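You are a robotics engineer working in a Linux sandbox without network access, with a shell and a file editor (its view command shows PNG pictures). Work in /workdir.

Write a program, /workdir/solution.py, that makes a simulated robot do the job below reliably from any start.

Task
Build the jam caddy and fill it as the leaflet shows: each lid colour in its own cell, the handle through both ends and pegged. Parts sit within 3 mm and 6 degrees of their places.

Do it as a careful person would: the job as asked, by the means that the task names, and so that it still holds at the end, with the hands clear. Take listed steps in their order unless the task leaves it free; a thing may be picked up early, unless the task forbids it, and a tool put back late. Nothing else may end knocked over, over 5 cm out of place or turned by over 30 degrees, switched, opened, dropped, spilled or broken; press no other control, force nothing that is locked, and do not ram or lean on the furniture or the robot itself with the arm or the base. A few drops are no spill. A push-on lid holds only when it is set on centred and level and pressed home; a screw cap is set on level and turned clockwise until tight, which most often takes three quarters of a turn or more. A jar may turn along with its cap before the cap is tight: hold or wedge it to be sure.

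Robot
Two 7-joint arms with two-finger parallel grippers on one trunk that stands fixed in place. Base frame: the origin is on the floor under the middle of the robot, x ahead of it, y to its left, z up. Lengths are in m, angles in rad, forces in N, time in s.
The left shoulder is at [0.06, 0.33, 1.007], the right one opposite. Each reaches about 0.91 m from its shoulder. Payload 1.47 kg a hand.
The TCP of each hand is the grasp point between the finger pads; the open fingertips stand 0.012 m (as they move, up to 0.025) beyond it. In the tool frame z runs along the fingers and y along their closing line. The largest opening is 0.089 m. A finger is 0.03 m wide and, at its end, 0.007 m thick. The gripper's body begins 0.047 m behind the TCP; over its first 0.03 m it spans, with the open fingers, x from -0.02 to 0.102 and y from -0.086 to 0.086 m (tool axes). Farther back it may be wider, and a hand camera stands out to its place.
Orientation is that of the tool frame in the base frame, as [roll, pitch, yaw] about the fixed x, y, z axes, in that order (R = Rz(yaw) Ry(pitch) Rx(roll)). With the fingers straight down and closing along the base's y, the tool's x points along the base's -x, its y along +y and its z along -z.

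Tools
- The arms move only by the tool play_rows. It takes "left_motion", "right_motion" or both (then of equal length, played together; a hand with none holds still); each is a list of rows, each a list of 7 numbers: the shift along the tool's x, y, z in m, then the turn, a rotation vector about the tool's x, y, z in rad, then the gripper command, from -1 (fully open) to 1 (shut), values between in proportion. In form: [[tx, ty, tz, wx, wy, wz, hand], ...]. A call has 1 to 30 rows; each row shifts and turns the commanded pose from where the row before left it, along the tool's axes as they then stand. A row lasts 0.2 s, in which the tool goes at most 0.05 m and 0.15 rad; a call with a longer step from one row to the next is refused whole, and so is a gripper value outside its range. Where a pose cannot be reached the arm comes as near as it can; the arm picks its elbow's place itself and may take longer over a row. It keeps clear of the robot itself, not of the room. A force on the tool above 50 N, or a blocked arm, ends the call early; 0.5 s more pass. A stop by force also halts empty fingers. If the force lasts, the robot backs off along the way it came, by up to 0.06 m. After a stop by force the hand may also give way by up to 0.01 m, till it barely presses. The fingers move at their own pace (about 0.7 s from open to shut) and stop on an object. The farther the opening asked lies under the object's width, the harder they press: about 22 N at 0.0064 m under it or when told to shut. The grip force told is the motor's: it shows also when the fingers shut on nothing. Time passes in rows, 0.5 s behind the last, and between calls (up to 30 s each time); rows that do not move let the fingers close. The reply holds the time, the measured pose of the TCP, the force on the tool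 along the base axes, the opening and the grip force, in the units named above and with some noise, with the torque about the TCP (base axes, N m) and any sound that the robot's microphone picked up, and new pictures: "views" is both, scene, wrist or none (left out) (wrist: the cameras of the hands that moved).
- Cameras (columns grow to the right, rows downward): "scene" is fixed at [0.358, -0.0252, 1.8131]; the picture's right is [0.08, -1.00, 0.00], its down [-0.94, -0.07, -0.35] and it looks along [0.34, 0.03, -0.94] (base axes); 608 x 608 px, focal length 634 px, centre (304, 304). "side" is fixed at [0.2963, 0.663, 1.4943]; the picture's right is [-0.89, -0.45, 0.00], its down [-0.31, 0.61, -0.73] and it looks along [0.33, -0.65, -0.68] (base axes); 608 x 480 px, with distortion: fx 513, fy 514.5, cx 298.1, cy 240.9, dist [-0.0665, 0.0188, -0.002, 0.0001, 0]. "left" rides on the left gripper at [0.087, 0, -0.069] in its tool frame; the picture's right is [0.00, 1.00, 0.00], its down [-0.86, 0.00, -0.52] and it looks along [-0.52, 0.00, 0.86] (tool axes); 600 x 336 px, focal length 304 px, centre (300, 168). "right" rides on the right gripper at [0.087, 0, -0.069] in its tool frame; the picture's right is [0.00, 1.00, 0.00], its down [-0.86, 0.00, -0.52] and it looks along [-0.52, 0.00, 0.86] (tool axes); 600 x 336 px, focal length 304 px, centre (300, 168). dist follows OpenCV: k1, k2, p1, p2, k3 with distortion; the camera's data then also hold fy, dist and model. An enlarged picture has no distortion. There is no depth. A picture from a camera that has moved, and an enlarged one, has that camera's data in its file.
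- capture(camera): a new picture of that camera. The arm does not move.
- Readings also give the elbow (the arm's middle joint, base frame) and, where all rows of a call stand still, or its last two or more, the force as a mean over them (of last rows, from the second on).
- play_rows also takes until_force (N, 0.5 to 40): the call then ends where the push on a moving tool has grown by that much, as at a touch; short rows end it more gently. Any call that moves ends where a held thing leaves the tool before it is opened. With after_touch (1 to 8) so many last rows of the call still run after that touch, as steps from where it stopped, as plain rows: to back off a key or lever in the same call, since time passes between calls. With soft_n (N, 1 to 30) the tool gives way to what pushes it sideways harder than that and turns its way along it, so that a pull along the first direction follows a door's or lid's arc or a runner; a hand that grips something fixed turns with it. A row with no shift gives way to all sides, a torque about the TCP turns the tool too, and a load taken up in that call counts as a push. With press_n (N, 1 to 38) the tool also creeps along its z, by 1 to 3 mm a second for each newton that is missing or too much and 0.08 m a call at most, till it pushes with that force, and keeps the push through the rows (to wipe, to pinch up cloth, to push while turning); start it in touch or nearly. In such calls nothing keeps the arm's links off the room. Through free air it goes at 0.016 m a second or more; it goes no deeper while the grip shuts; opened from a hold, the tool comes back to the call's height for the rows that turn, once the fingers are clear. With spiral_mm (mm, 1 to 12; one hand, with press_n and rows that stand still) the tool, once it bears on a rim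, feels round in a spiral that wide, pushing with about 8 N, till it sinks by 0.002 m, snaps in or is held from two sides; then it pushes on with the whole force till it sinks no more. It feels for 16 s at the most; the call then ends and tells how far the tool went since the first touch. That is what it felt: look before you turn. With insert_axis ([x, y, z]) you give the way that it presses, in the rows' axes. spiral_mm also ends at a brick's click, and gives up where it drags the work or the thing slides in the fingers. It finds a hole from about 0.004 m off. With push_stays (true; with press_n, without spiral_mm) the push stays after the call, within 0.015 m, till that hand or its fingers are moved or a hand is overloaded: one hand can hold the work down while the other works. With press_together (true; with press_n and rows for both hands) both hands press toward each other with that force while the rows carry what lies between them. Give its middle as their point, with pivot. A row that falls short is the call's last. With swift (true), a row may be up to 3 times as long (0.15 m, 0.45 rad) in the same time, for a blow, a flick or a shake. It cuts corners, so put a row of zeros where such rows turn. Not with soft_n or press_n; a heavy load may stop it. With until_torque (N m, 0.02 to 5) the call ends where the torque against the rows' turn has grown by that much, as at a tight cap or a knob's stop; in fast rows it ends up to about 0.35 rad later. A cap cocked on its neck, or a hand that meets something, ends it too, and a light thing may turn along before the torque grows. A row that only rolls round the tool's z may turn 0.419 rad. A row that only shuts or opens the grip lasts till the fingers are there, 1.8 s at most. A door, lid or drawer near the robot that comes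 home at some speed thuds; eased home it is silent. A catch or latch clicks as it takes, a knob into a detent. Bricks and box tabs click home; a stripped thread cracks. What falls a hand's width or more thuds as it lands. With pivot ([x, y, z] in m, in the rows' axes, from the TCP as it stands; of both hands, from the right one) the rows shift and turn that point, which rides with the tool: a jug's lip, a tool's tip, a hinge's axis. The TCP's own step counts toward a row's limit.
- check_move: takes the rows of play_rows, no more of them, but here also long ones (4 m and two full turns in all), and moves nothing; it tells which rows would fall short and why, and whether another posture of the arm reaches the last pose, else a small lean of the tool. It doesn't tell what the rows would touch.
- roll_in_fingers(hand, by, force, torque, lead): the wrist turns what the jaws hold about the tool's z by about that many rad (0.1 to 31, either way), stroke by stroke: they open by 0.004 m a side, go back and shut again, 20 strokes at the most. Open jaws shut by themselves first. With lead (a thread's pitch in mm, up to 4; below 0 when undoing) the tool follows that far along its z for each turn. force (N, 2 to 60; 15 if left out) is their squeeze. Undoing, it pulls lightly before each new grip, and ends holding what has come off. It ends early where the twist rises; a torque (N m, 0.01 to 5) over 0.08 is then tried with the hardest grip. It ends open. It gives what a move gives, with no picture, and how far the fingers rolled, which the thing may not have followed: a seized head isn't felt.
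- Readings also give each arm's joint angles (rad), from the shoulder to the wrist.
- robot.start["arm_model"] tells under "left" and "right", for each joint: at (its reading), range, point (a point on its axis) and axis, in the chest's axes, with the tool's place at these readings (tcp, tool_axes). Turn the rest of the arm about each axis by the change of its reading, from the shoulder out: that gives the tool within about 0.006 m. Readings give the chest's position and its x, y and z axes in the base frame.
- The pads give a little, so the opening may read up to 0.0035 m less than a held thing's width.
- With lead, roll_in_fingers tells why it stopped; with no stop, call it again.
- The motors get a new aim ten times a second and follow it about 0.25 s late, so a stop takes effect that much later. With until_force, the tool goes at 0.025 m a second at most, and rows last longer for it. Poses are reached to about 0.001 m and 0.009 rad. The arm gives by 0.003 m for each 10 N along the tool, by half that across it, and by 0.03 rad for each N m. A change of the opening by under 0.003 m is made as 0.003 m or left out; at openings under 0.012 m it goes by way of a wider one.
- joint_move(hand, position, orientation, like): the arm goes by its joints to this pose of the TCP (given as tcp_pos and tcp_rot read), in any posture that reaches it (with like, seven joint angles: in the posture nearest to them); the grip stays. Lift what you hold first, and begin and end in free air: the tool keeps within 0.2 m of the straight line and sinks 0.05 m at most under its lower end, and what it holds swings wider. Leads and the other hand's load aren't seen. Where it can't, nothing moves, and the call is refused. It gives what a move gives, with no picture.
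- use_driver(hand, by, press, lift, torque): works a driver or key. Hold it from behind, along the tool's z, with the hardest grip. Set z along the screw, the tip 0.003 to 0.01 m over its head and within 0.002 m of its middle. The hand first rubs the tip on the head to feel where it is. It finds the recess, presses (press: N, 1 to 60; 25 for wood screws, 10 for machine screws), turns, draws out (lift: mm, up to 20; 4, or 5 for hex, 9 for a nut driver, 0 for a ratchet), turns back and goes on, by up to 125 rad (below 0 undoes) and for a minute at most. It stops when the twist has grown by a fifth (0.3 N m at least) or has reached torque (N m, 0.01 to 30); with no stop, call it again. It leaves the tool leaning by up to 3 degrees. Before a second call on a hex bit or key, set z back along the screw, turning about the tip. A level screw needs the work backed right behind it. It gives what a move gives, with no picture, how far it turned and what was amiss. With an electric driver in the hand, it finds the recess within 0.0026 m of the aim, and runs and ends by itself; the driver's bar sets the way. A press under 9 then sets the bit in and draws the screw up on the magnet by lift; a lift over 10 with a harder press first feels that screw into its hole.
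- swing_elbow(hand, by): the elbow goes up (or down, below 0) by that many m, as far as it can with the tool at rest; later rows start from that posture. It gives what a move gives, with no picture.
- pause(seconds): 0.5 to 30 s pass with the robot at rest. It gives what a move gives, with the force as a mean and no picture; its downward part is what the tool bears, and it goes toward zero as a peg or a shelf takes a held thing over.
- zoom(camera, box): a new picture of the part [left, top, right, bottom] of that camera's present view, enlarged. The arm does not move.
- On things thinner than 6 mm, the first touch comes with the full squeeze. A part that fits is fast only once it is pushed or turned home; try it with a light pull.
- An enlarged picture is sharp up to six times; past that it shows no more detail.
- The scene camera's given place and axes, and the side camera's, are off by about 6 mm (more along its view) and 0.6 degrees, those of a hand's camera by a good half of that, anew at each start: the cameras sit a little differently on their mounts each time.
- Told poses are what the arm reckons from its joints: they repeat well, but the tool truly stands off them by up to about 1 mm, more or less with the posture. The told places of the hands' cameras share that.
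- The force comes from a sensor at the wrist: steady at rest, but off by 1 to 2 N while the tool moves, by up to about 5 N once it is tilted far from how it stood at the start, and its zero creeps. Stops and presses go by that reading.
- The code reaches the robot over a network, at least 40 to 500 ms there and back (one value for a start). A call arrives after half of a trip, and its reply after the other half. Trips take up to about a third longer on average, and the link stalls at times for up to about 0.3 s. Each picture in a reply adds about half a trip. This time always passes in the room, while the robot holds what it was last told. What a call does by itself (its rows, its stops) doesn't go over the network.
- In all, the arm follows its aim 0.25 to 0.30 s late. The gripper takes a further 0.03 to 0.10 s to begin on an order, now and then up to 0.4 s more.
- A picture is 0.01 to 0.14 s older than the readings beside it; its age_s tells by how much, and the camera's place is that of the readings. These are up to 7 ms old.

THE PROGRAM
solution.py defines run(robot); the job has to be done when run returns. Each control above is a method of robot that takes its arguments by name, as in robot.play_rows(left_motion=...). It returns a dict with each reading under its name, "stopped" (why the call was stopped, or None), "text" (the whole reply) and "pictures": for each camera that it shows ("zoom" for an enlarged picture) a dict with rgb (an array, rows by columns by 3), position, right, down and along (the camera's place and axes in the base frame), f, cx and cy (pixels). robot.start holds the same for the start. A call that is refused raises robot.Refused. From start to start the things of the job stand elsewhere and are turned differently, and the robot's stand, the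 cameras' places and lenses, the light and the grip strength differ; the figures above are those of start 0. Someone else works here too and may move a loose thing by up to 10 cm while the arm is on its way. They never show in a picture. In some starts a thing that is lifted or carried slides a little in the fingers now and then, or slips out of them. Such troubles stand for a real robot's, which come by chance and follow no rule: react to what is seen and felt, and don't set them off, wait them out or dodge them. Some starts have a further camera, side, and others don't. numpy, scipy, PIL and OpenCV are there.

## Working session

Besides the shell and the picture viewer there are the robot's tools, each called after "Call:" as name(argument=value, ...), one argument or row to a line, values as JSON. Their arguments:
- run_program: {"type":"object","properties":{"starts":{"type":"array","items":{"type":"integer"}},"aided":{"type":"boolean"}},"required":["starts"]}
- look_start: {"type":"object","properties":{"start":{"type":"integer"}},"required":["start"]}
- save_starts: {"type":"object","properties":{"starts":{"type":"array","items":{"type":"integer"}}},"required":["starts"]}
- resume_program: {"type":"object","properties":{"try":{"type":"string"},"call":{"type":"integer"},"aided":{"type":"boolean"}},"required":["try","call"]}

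Start 0 reads:
clock: 0.0
left_tcp_pos: [0.3813, 0.0895, 1.0623]
left_tcp_rot: [-3.141, 0.0, -3.141]
left_ft_force: [0.1, 0.1, 0.2]
left_wrist_torque: [-0.01, 0.02, 0.0]
left_width: 0.0887
left_grip_force: 0.0
left_joint angles: [0.869, -0.271, -0.195, 2.042, -0.054, 1.365, -2.45]
left_elbow: [0.049, 0.3579, 1.303]
right_tcp_pos: [0.4047, -0.2245, 1.0918]
right_tcp_rot: [3.141, 0.0, 3.14]
right_ft_force: [-0.1, -0.1, 0.1]
right_wrist_torque: [0.01, -0.02, 0.0]
right_width: 0.0887
right_grip_force: 0.1
right_joint angles: [1.157, -0.525, -0.639, 2.058, -0.304, 1.522, -2.539]
right_elbow: [0.0439, -0.4441, 1.2821]
chest position: [0.0001, 0.0, 1.007]
chest axes: [[1.0, -0.0004, 0.0], [0.0004, 1.0, 0.0], [0.0, 0.0, 1.0]]
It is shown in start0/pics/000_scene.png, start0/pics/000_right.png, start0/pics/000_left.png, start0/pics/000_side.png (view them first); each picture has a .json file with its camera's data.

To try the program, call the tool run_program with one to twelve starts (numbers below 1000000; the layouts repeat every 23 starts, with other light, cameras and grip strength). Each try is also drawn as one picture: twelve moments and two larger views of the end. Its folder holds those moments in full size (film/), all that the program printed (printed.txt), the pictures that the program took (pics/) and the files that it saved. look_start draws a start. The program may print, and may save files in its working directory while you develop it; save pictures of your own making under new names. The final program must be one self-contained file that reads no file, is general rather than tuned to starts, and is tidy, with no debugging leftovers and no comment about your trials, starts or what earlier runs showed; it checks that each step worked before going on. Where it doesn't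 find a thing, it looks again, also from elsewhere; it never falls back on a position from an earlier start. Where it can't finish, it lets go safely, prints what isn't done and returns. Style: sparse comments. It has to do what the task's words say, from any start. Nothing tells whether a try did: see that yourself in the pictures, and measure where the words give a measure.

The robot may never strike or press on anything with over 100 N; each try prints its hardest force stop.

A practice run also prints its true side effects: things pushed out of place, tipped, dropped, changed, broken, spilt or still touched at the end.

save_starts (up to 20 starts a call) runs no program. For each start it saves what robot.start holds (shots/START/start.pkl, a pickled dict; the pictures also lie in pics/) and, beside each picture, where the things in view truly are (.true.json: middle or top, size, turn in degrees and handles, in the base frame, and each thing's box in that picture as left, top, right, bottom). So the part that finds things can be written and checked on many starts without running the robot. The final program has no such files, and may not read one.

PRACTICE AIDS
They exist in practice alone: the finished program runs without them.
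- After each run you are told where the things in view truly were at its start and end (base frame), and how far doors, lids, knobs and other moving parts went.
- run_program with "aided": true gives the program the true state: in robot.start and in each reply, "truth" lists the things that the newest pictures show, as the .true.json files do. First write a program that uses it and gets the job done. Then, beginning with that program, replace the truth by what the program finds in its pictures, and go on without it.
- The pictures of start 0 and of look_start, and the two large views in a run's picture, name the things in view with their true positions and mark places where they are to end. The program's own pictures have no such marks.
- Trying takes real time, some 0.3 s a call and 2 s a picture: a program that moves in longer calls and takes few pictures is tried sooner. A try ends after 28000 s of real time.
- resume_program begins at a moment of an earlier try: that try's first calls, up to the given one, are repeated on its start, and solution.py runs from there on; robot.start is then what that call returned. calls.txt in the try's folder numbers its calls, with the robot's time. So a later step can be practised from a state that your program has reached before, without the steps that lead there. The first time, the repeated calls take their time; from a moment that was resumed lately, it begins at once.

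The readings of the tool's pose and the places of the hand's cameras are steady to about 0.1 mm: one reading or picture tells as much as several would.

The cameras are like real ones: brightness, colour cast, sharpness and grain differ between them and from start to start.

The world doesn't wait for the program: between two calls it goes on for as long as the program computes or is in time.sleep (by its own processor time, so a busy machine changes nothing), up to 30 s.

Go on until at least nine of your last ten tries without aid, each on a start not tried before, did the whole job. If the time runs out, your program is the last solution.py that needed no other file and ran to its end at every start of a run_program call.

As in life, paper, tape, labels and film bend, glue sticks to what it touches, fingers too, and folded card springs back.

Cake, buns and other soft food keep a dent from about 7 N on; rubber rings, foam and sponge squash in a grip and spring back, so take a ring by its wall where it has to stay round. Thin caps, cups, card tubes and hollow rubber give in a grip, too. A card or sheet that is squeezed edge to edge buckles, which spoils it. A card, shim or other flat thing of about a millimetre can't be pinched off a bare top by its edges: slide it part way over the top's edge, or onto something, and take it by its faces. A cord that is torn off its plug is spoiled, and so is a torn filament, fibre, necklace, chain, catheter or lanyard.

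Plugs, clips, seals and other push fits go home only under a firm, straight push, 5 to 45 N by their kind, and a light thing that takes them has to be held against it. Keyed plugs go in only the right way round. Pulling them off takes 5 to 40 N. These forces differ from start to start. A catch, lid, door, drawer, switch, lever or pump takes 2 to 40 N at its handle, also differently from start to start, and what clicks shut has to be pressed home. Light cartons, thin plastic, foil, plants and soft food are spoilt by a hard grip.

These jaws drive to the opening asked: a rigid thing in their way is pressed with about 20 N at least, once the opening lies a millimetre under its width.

```bash
cd /workdir; ls -laR . | head -50; for f in start0/pics/*.json; do echo $f; cat $f; echo; done; nproc; free -g; python3 -V
```

```text
.:
total 16
drwxr-xr-x  4 agent agent 4096 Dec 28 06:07 .
drwxr-xr-x 22 root  root  4096 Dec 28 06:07 ..
drwxr-xr-x  2 agent agent 4096 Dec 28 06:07 pics
drwxr-xr-x  3 agent agent 4096 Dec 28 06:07 start0

./pics:
total 8
drwxr-xr-x 2 agent agent 4096 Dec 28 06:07 .
drwxr-xr-x 4 agent agent 4096 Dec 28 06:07 ..

./start0:
total 12
drwxr-xr-x 3 agent agent 4096 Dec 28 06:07 .
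drwxr-xr-x 4 agent agent 4096 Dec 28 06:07 ..
drwxr-xr-x 2 agent agent 4096 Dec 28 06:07 pics

./start0/pics:
total 1508
drwxr-xr-x 2 agent agent   4096 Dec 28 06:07 .
drwxr-xr-x 3 agent agent   4096 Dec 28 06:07 ..
-rw-r--r-- 1 agent agent    193 Jan  1  1970 000_left.json
-rw-r--r-- 1 agent agent 294126 Jan  1  1970 000_left.png
-rw-r--r-- 1 agent agent    197 Jan  1  1970 000_right.json
-rw-r--r-- 1 agent agent 284142 Jan  1  1970 000_right.png
-rw-r--r-- 1 agent agent    196 Jan  1  1970 000_scene.json
-rw-r--r-- 1 agent agent 470398 Jan  1  1970 000_scene.png
-rw-r--r-- 1 agent agent    276 Jan  1  1970 000_side.json
-rw-r--r-- 1 agent agent 466931 Jan  1  1970 000_side.png
start0/pics/000_left.json
{"position": [0.2943, 0.0893, 1.1319], "right": [0.0015, 1.0, 0.0], "down": [0.8553, -0.0013, 0.5182], "along": [0.5182, -0.0007, -0.8553], "f": 304.1, "cx": 300.0, "cy": 168.0, "age_s": 0.024}
start0/pics/000_right.json
{"position": [0.3177, -0.2241, 1.163], "right": [0.0031, 1.0, -0.0005], "down": [0.8557, -0.0024, 0.5177], "along": [0.5177, -0.0021, -0.8557], "f": 304.1, "cx": 300.0, "cy": 168.0, "age_s": 0.053}
start0/pics/000_scene.json
{"position": [0.358, -0.0252, 1.8131], "right": [0.0789, -0.9969, 0.0], "down": [-0.9353, -0.074, -0.346], "along": [0.3449, 0.0273, -0.9382], "f": 633.9, "cx": 304.0, "cy": 304.0, "age_s": 0.056}
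start0/pics/000_side.json
{"position": [0.2963, 0.663, 1.4943], "right": [-0.8911, -0.4538, 0.0], "down": [-0.3092, 0.6073, -0.7318], "along": [0.3321, -0.6522, -0.6815], "f": 513.0, "cx": 298.1, "cy": 240.9, "fy": 514.5, "dist": [-0.0665, 0.0188, -0.002, 0.0001, 0], "model": "radial", "age_s": 0.025}
2
               total        used        free      shared  buff/cache   available
Mem:               3           0           3           0           0           3
Swap:              0           0           0
Python 3.13.15
```

View /workdir/start0/pics/000_scene.png

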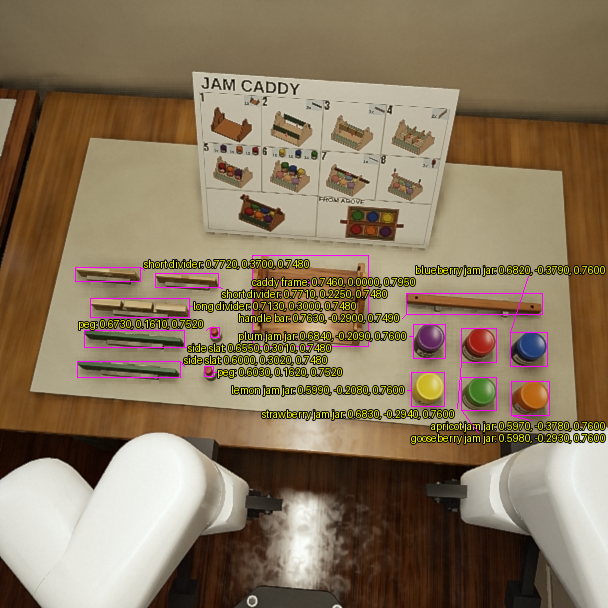

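View /workdir/start0/pics/000_side.png

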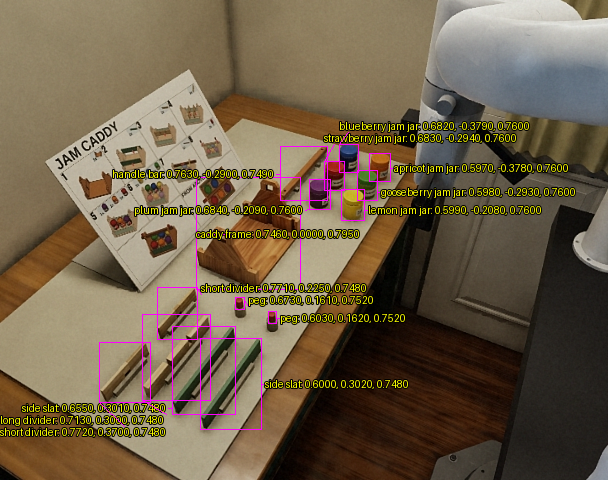

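View /workdir/start0/pics/000_left.png

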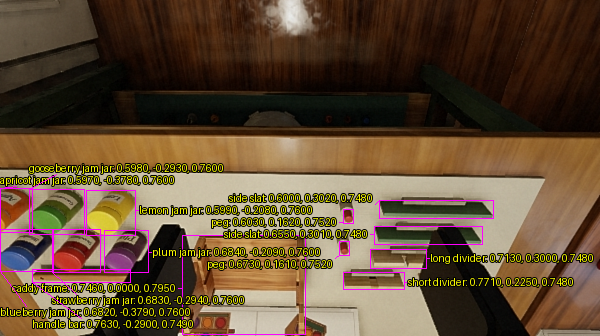

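View /workdir/start0/pics/000_right.png

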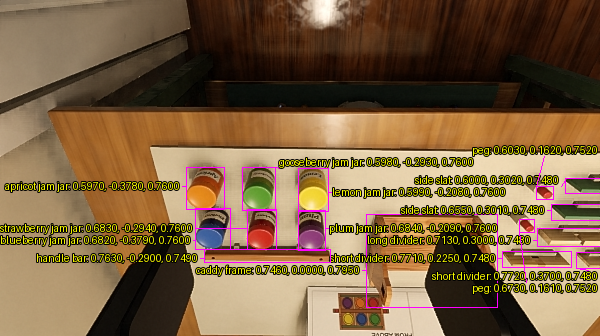

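Call:
save_starts(
  starts=[0,1,2,3,4,5,6,7,8,9,10,11,12,13,14,15,16,17,18,19],
)

```text
shots/0: start.pkl, pics/000_scene.true.json, pics/000_right.true.json, pics/000_left.true.json, pics/000_side.true.json
shots/1: start.pkl, pics/000_scene.true.json, pics/000_right.true.json, pics/000_left.true.json, pics/000_side.true.json
shots/2: start.pkl, pics/000_scene.true.json, pics/000_right.true.json, pics/000_left.true.json, pics/000_side.true.json
shots/3: start.pkl, pics/000_scene.true.json, pics/000_right.true.json, pics/000_left.true.json, pics/000_side.true.json
shots/4: start.pkl, pics/000_scene.true.json, pics/000_right.true.json, pics/000_left.true.json, pics/000_side.true.json
shots/5: start.pkl, pics/000_scene.true.json, pics/000_right.true.json, pics/000_left.true.json, pics/000_side.true.json
shots/6: start.pkl, pics/000_scene.true.json, pics/000_right.true.json, pics/000_left.true.json, pics/000_side.true.json
shots/7: start.pkl, pics/000_scene.true.json, pics/000_right.true.json, pics/000_left.true.json, pics/000_side.true.json
shots/8: start.pkl, pics/000_scene.true.json, pics/000_right.true.json, pics/000_left.true.json, pics/000_side.true.json
shots/9: start.pkl, pics/000_scene.true.json, pics/000_right.true.json, pics/000_left.true.json, pics/000_side.true.json
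shots/10: start.pkl, pics/000_scene.true.json, pics/000_right.true.json, pics/000_left.true.json, pics/000_side.true.json
shots/11: start.pkl, pics/000_scene.true.json, pics/000_right.true.json, pics/000_left.true.json, pics/000_side.true.json
shots/12: start.pkl, pics/000_scene.true.json, pics/000_right.true.json, pics/000_left.true.json, pics/000_side.true.json
shots/13: start.pkl, pics/000_scene.true.json, pics/000_right.true.json, pics/000_left.true.json, pics/000_side.true.json
shots/14: start.pkl, pics/000_scene.true.json, pics/000_right.true.json, pics/000_left.true.json, pics/000_side.true.json
shots/15: start.pkl, pics/000_scene.true.json, pics/000_right.true.json, pics/000_left.true.json, pics/000_side.true.json
shots/16: start.pkl, pics/000_scene.true.json, pics/000_right.true.json, pics/000_left.true.json, pics/000_side.true.json
shots/17: start.pkl, pics/000_scene.true.json, pics/000_right.true.json, pics/000_left.true.json, pics/000_side.true.json
shots/18: start.pkl, pics/000_scene.true.json, pics/000_right.true.json, pics/000_left.true.json, pics/000_side.true.json
shots/19: start.pkl, pics/000_scene.true.json, pics/000_right.true.json, pics/000_left.true.json, pics/000_side.true.json
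```

```bash
cd /workdir; cat > solution.py <<'EOF'
import pickle
from PIL import Image
def run(robot):
    print({k:v for k,v in robot.start.items() if k!='pictures'})
    for i,(cam,box) in enumerate([("scene",[190,65,330,165]),("scene",[320,75,465,175]),("scene",[195,135,330,235]),("scene",[315,150,450,250]),("scene",[190,60,470,260]),("scene",[240,235,380,375]),("scene",[65,255,235,395]),("scene",[395,280,555,430]),("side",[190,165,310,295]),("side",[90,280,290,440]),("side",[270,130,400,230])]):
        r=robot.zoom(camera=cam,box=box)
        p=r['pictures']['zoom']
        print({k:v for k,v in p.items() if k!='rgb'}, p['rgb'].shape)
        Image.fromarray(p['rgb']).save(f"z{i}.png")
    print(r['text'])
    print({k:v for k,v in r.items() if k!='pictures'})
EOF
```

```text
(no output)
```

Call:
run_program(
  starts=[0],
  aided=true,
)

```text
start 0: the program ran to its end; ended at 4 s after 11 calls; force stops 0; side effects: none; picture: runs/002_start0/film.png
truly, at the start (base frame, m): caddy frame middle [0.746, 0.0, 0.795], turned -91.0 degrees; side slat middle [0.6, 0.302, 0.748], turned -91.0 degrees; side slat middle [0.655, 0.301, 0.748], turned -91.0 degrees; long divider middle [0.713, 0.3, 0.748], turned -91.0 degrees; short divider middle [0.772, 0.37, 0.748], turned -91.0 degrees; short divider middle [0.771, 0.225, 0.748], turned -91.0 degrees; strawberry jam jar middle [0.683, -0.294, 0.76], turned -116.0 degrees; apricot jam jar middle [0.597, -0.378, 0.76], turned -99.0 degrees; plum jam jar middle [0.684, -0.209, 0.76], turned -82.0 degrees; gooseberry jam jar middle [0.598, -0.293, 0.76], turned -115.0 degrees; blueberry jam jar middle [0.682, -0.379, 0.76], turned -98.0 degrees; lemon jam jar middle [0.599, -0.208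, 0.76], turned -81.0 degrees; handle bar middle [0.763, -0.29, 0.749], turned -91.0 degrees; peg middle [0.603, 0.162, 0.752], turned -91.0 degrees; peg middle [0.673, 0.161, 0.752], turned -91.0 degrees
truly, at the end (base frame, m): caddy frame middle [0.746, 0.0, 0.795], turned -91.0 degrees; side slat middle [0.6, 0.302, 0.748], turned -91.0 degrees; side slat middle [0.655, 0.301, 0.748], turned -91.0 degrees; long divider middle [0.713, 0.3, 0.748], turned -91.0 degrees; short divider middle [0.772, 0.37, 0.748], turned -91.0 degrees; short divider middle [0.771, 0.225, 0.748], turned -91.0 degrees; strawberry jam jar middle [0.683, -0.294, 0.76], turned -116.0 degrees; apricot jam jar middle [0.597, -0.378, 0.76], turned -99.0 degrees; plum jam jar middle [0.684, -0.209, 0.76], turned -82.0 degrees; gooseberry jam jar middle [0.598, -0.293, 0.76], turned -115.0 degrees; blueberry jam jar middle [0.682, -0.379, 0.76], turned -98.0 degrees; lemon jam jar middle [0.599, -0.208, 0.76], turned -81.0 degrees; handle bar middle [0.763, -0.29, 0.749], turned -91.0 degrees; peg middle [0.603, 0.162, 0.752], turned -91.0 degrees; peg middle [0.673, 0.161, 0.752], turned -91.0 degrees
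n': array([-0.3092,  0.6073, -0.7318]), 'along': array([ 0.3321, -0.6522, -0.6815]), 'f': 2388.9, 'cx': 131.0, 'cy': 523.7, 'age_s': 0.054} (480, 608, 3)
4.66 times; it has an f, cx and cy of its own
{'stopped': None, 'text': '4.66 times; it has an f, cx and cy of its own', '4.66 times; it has an f, cx and cy of its own': '', 'truth': [{'name': 'caddy frame', 'centre': [0.746, 0.0, 0.795], 'size': [0.187, 0.141, 0.128], 'yaw': -91.0, 'tilt': 0, 'foot_top_z': [0.731, 0.858]}, {'name': 'side slat', 'centre': [0.6, 0.302, 0.748], 'size': [0.17, 0.007, 0.034], 'yaw': -91.0, 'tilt': 0, 'foot_top_z': [0.731, 0.765]}, {'name': 'side slat', 'centre': [0.655, 0.301, 0.748], 'size': [0.17, 0.007, 0.034], 'yaw': -91.0, 'tilt': 0, 'foot_top_z': [0.731, 0.765]}, {'name': 'long divider', 'centre': [0.713, 0.3, 0.748], 'size': [0.17, 0.012, 0.034], 'yaw': -91.0, 'tilt': 0, 'foot_top_z': [0.731, 0.765]}, {'name': 'short divider', 'centre': [0.772, 0.37, 0.748], 'size': [0.109, 0.006, 0.034], 'yaw': -91.0, 'tilt': 0, 'foot_top_z': [0.731, 0.765]}, {'name': 'short divider', 'centre': [0.771, 0.225, 0.748], 'size': [0.109, 0.006, 0.034], 'yaw': -91.0, 'tilt': 0, 'foot_top_z': [0.731, 0.765]}, {'name': 'strawberry jam jar', 'centre': [0.683, -0.294, 0.76], 'size': [0.046, 0.046, 0.058], 'yaw': -116.0, 'tilt': 0, 'foot_top_z': [0.731, 0.789]}, {'name': 'apricot jam jar', 'centre': [0.597, -0.378, 0.76], 'size': [0.046, 0.046, 0.058], 'yaw': -99.0, 'tilt': 0, 'foot_top_z': [0.731, 0.789]}, {'name': 'plum jam jar', 'centre': [0.684, -0.209, 0.76], 'size': [0.046, 0.046, 0.058], 'yaw': -82.0, 'tilt': 0, 'foot_top_z': [0.731, 0.789]}, {'name': 'gooseberry jam jar', 'centre': [0.598, -0.293, 0.76], 'size': [0.046, 0.046, 0.058], 'yaw': -115.0, 'tilt': 0, 'foot_top_z': [0.731, 0.789]}, {'name': 'blueberry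 jam jar', 'centre': [0.682, -0.379, 0.76], 'size': [0.046, 0.046, 0.058], 'yaw': -98.0, 'tilt': 0, 'foot_top_z': [0.731, 0.789]}, {'name': 'lemon jam jar', 'centre': [0.599, -0.208, 0.76], 'size': [0.046, 0.046, 0.058], 'yaw': -81.0, 'tilt': 0, 'foot_top_z': [0.731, 0.789]}, {'name': 'handle bar', 'centre': [0.763, -0.29, 0.749], 'size': [0.238, 0.016, 0.016], 'yaw': -91.0, 'tilt': 0, 'foot_top_z': [0.741, 0.757]}, {'name': 'peg', 'centre': [0.603, 0.162, 0.752], 'size': [0.014, 0.014, 0.04], 'yaw': -91.0, 'tilt': 0, 'foot_top_z': [0.732, 0.772]}, {'name': 'peg', 'centre': [0.673, 0.161, 0.752], 'size': [0.014, 0.014, 0.04], 'yaw': -91.0, 'tilt': 0, 'foot_top_z': [0.732, 0.772]}]}
```

```bash
cd /workdir; ls -R runs | head -60; cat shots/0/pics/000_scene.true.json; echo; cut -c1-3000 runs/002_start0/printed.txt | head -3; cat runs/002_start0/calls.txt
```

```text
runs:
002_start0

runs/002_start0:
calls.txt
film
film.png
pics
printed.txt
solution.py
z0.png
z1.png
z10.png
z2.png
z3.png
z4.png
z5.png
z6.png
z7.png
z8.png
z9.png

runs/002_start0/film:
00_0s.png
01_0s.png
02_0s.png
03_0s.png
04_0s.png
05_0s.png
06_4s.png
07_4s.png
08_4s.png
09_4s.png
10_4s.png
11_4s.png

runs/002_start0/pics:
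000_left.json
000_left.png
000_right.json
000_right.png
000_scene.json
000_scene.png
000_side.json
000_side.png
001_zoom.json
001_zoom.png
002_zoom.json
002_zoom.png
003_zoom.json
003_zoom.png
004_zoom.json
004_zoom.png
005_zoom.json
005_zoom.png
006_zoom.json
006_zoom.png
007_zoom.json
007_zoom.png
008_zoom.json
{"time_s": 0.0, "things": [{"name": "caddy frame", "centre": [0.746, 0.0, 0.795], "size": [0.187, 0.141, 0.128], "yaw": -91.0, "tilt": 0, "foot_top_z": [0.731, 0.858], "box": [252, 255, 368, 346]}, {"name": "side slat", "centre": [0.6, 0.302, 0.748], "size": [0.17, 0.007, 0.034], "yaw": -91.0, "tilt": 0, "foot_top_z": [0.731, 0.765], "box": [77, 361, 180, 377]}, {"name": "side slat", "centre": [0.655, 0.301, 0.748], "size": [0.17, 0.007, 0.034], "yaw": -91.0, "tilt": 0, "foot_top_z": [0.731, 0.765], "box": [84, 330, 184, 347]}, {"name": "long divider", "centre": [0.713, 0.3, 0.748], "size": [0.17, 0.012, 0.034], "yaw": -91.0, "tilt": 0, "foot_top_z": [0.731, 0.765], "box": [90, 298, 189, 317]}, {"name": "short divider", "centre": [0.772, 0.37, 0.748], "size": [0.109, 0.006, 0.034], "yaw": -91.0, "tilt": 0, "foot_top_z": [0.731, 0.765], "box": [75, 267, 140, 281]}, {"name": "short divider", "centre": [0.771, 0.225, 0.748], "size": [0.109, 0.006, 0.034], "yaw": -91.0, "tilt": 0, "foot_top_z": [0.731, 0.765], "box": [155, 273, 218, 287]}, {"name": "strawberry jam jar", "centre": [0.683, -0.294, 0.76], "size": [0.046, 0.046, 0.058], "yaw": -116.0, "tilt": 0, "foot_top_z": [0.731, 0.789], "box": [461, 328, 496, 362]}, {"name": "apricot jam jar", "centre": [0.597, -0.378, 0.76], "size": [0.046, 0.046, 0.058], "yaw": -99.0, "tilt": 0, "foot_top_z": [0.731, 0.789], "box": [511, 381, 549, 415]}, {"name": "plum jam jar", "centre": [0.684, -0.209, 0.76], "size": [0.046, 0.046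, 0.058], "yaw": -82.0, "tilt": 0, "foot_top_z": [0.731, 0.789], "box": [413, 324, 445, 358]}, {"name": "gooseberry jam jar", "centre": [0.598, -0.293, 0.76], "size": [0.046, 0.046, 0.058], "yaw": -115.0, "tilt": 0, "foot_top_z": [0.731, 0.789], "box": [461, 377, 496, 410]}, {"name": "blueberry jam jar", "centre": [0.682, -0.379, 0.76], "size": [0.046, 0.046, 0.058], "yaw": -98.0, "tilt": 0, "foot_top_z": [0.731, 0.789], "box": [510, 332, 547, 366]}, {"name": "lemon jam jar", "centre": [0.599, -0.208, 0.76], "size": [0.046, 0.046, 0.058], "yaw": -81.0, "tilt": 0, "foot_top_z": [0.731, 0.789], "box": [411, 372, 444, 406]}, {"name": "handle bar", "centre": [0.763, -0.29, 0.749], "size": [0.238, 0.016, 0.016], "yaw": -91.0, "tilt": 0, "foot_top_z": [0.741, 0.757], "box": [406, 293, 542, 314]}, {"name": "peg", "centre": [0.603, 0.162, 0.752], "size": [0.014, 0.014, 0.04], "yaw": -91.0, "tilt": 0, "foot_top_z": [0.732, 0.772], "box": [204, 366, 213, 376]}, {"name": "peg", "centre": [0.673, 0.161, 0.752], "size": [0.014, 0.014, 0.04], "yaw": -91.0, "tilt": 0, "foot_top_z": [0.732, 0.772], "box": [210, 327, 219, 337]}]}
{'stopped': None, 'text': 'clock: 0.0\nleft_tcp_pos: [0.3813, 0.0895, 1.0623]\nleft_tcp_rot: [-3.141, 0.0, -3.141]\nleft_ft_force: [0.1, 0.1, 0.2]\nleft_wrist_torque: [-0.01, 0.02, 0.0]\nleft_width: 0.0887\nleft_grip_force: 0.0\nleft_joint angles: [0.869, -0.271, -0.195, 2.042, -0.054, 1.365, -2.45]\nleft_elbow: [0.049, 0.3579, 1.303]\nright_tcp_pos: [0.4047, -0.2245, 1.0918]\nright_tcp_rot: [3.141, 0.0, 3.14]\nright_ft_force: [-0.1, -0.1, 0.1]\nright_wrist_torque: [0.01, -0.02, 0.0]\nright_width: 0.0887\nright_grip_force: 0.1\nright_joint angles: [1.157, -0.525, -0.639, 2.058, -0.304, 1.522, -2.539]\nright_elbow: [0.0439, -0.4441, 1.2821]\nchest position: [0.0001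, 0.0, 1.007]\nchest axes: [[1.0, -0.0004, 0.0], [0.0004, 1.0, 0.0], [0.0, 0.0, 1.0]]', 'clock': 0.0, 'left_tcp_pos': [0.3813, 0.0895, 1.0623], 'left_tcp_rot': [-3.141, 0.0, -3.141], 'left_ft_force': [0.1, 0.1, 0.2], 'left_wrist_torque': [-0.01, 0.02, 0.0], 'left_width': 0.0887, 'left_grip_force': 0.0, 'left_joint angles': [0.869, -0.271, -0.195, 2.042, -0.054, 1.365, -2.45], 'left_elbow': [0.049, 0.3579, 1.303], 'right_tcp_pos': [0.4047, -0.2245, 1.0918], 'right_tcp_rot': [3.141, 0.0, 3.14], 'right_ft_force': [-0.1, -0.1, 0.1], 'right_wrist_torque': [0.01, -0.02, 0.0], 'right_width': 0.0887, 'right_grip_force': 0.1, 'right_joint angles': [1.157, -0.525, -0.639, 2.058, -0.304, 1.522, -2.539], 'right_elbow': [0.0439, -0.4441, 1.2821], 'chest position': [0.0001, 0.0, 1.007], 'chest axes': [[1.0, -0.0004, 0.0], [0.0004, 1.0, 0.0], [0.0, 0.0, 1.0]], 'truth': [{'name': 'caddy frame', 'centre': [0.746, 0.0, 0.795], 'size': [0.187, 0.141, 0.128], 'yaw': -91.0, 'tilt': 0, 'foot_top_z': [0.731, 0.858]}, {'name': 'side slat', 'centre': [0.6, 0.302, 0.748], 'size': [0.17, 0.007, 0.034], 'yaw': -91.0, 'tilt': 0, 'foot_top_z': [0.731, 0.765]}, {'name': 'side slat', 'centre': [0.655, 0.301, 0.748], 'size': [0.17, 0.007, 0.034], 'yaw': -91.0, 'tilt': 0, 'foot_top_z': [0.731, 0.765]}, {'name': 'long divider', 'centre': [0.713, 0.3, 0.748], 'size': [0.17, 0.012, 0.034], 'yaw': -91.0, 'tilt': 0, 'foot_top_z': [0.731, 0.765]}, {'name': 'short divider', 'centre': [0.772, 0.37, 0.748], 'size': [0.109, 0.006, 0.034], 'yaw': -91.0, 'tilt': 0, 'foot_top_z': [0.731, 0.765]}, {'name': 'short divider', 'centre': [0.771, 0.225, 0.748], 'size': [0.109, 0.006, 0.034], 'yaw': -91.0, 'tilt': 0, 'foot_top_z': [0.731, 0.765]}, {'name': 'strawberry jam jar', 'centre': [0.683, -0.294, 0.76], 'size': [0.046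, 0.046, 0.058], 'yaw': -116.0, 'tilt': 0, 'foot_top_z': [0.731, 0.789]}, {'name': 'apricot jam jar', 'centre': [0.597, -0.378, 0.76], 'size': [0.046, 0.046, 0.058], 'yaw': -99.0, 'tilt': 0, 'foot_top_z': [0.731, 0.789]}, {'name': 'plum jam jar', 'centre': [0.684, -0.209, 0.76], 'size': [0.046, 0.046, 0.058], 'yaw': -82.0, 'tilt': 0, 'foot_top_z': [0.731, 0.789]}, {'name': 'gooseberry jam jar', 'centre': [0.598, -0.293, 0.76], 'size': [0.046, 0.046, 0.058], 'yaw': -115.0, 'tilt': 0, 'foot_top_z': [0.731, 0.789]}, {'name':
{'position': array([ 0.358 , -0.0252,  1.8131]), 'right': array([ 0.0789, -0.9969,  0.    ]), 'down': array([-0.9353, -0.074 , -0.346 ]), 'along': array([ 0.3449,  0.0273, -0.9382]), 'f': 2752.9, 'cx': 495.1, 'cy': 1124.8, 'age_s': 0.033} (608, 608, 3)
{'position': array([ 0.358 , -0.0252,  1.8131]), 'right': array([ 0.0789, -0.9969,  0.    ]), 'down': array([-0.9353, -0.074 , -0.346 ]), 'along': array([ 0.3449,  0.0273, -0.9382]), 'f': 2658.0, 'cx': -67.1, 'cy': 1054.6, 'age_s': 0.03} (608, 608, 3)
1 0.1 s zoom
2 0.5 s zoom
3 0.9 s zoom
4 1.4 s zoom
5 1.8 s zoom
6 2.2 s zoom
7 2.7 s zoom
8 3.1 s zoom
9 3.5 s zoom
10 3.9 s zoom
11 4.3 s zoom
```

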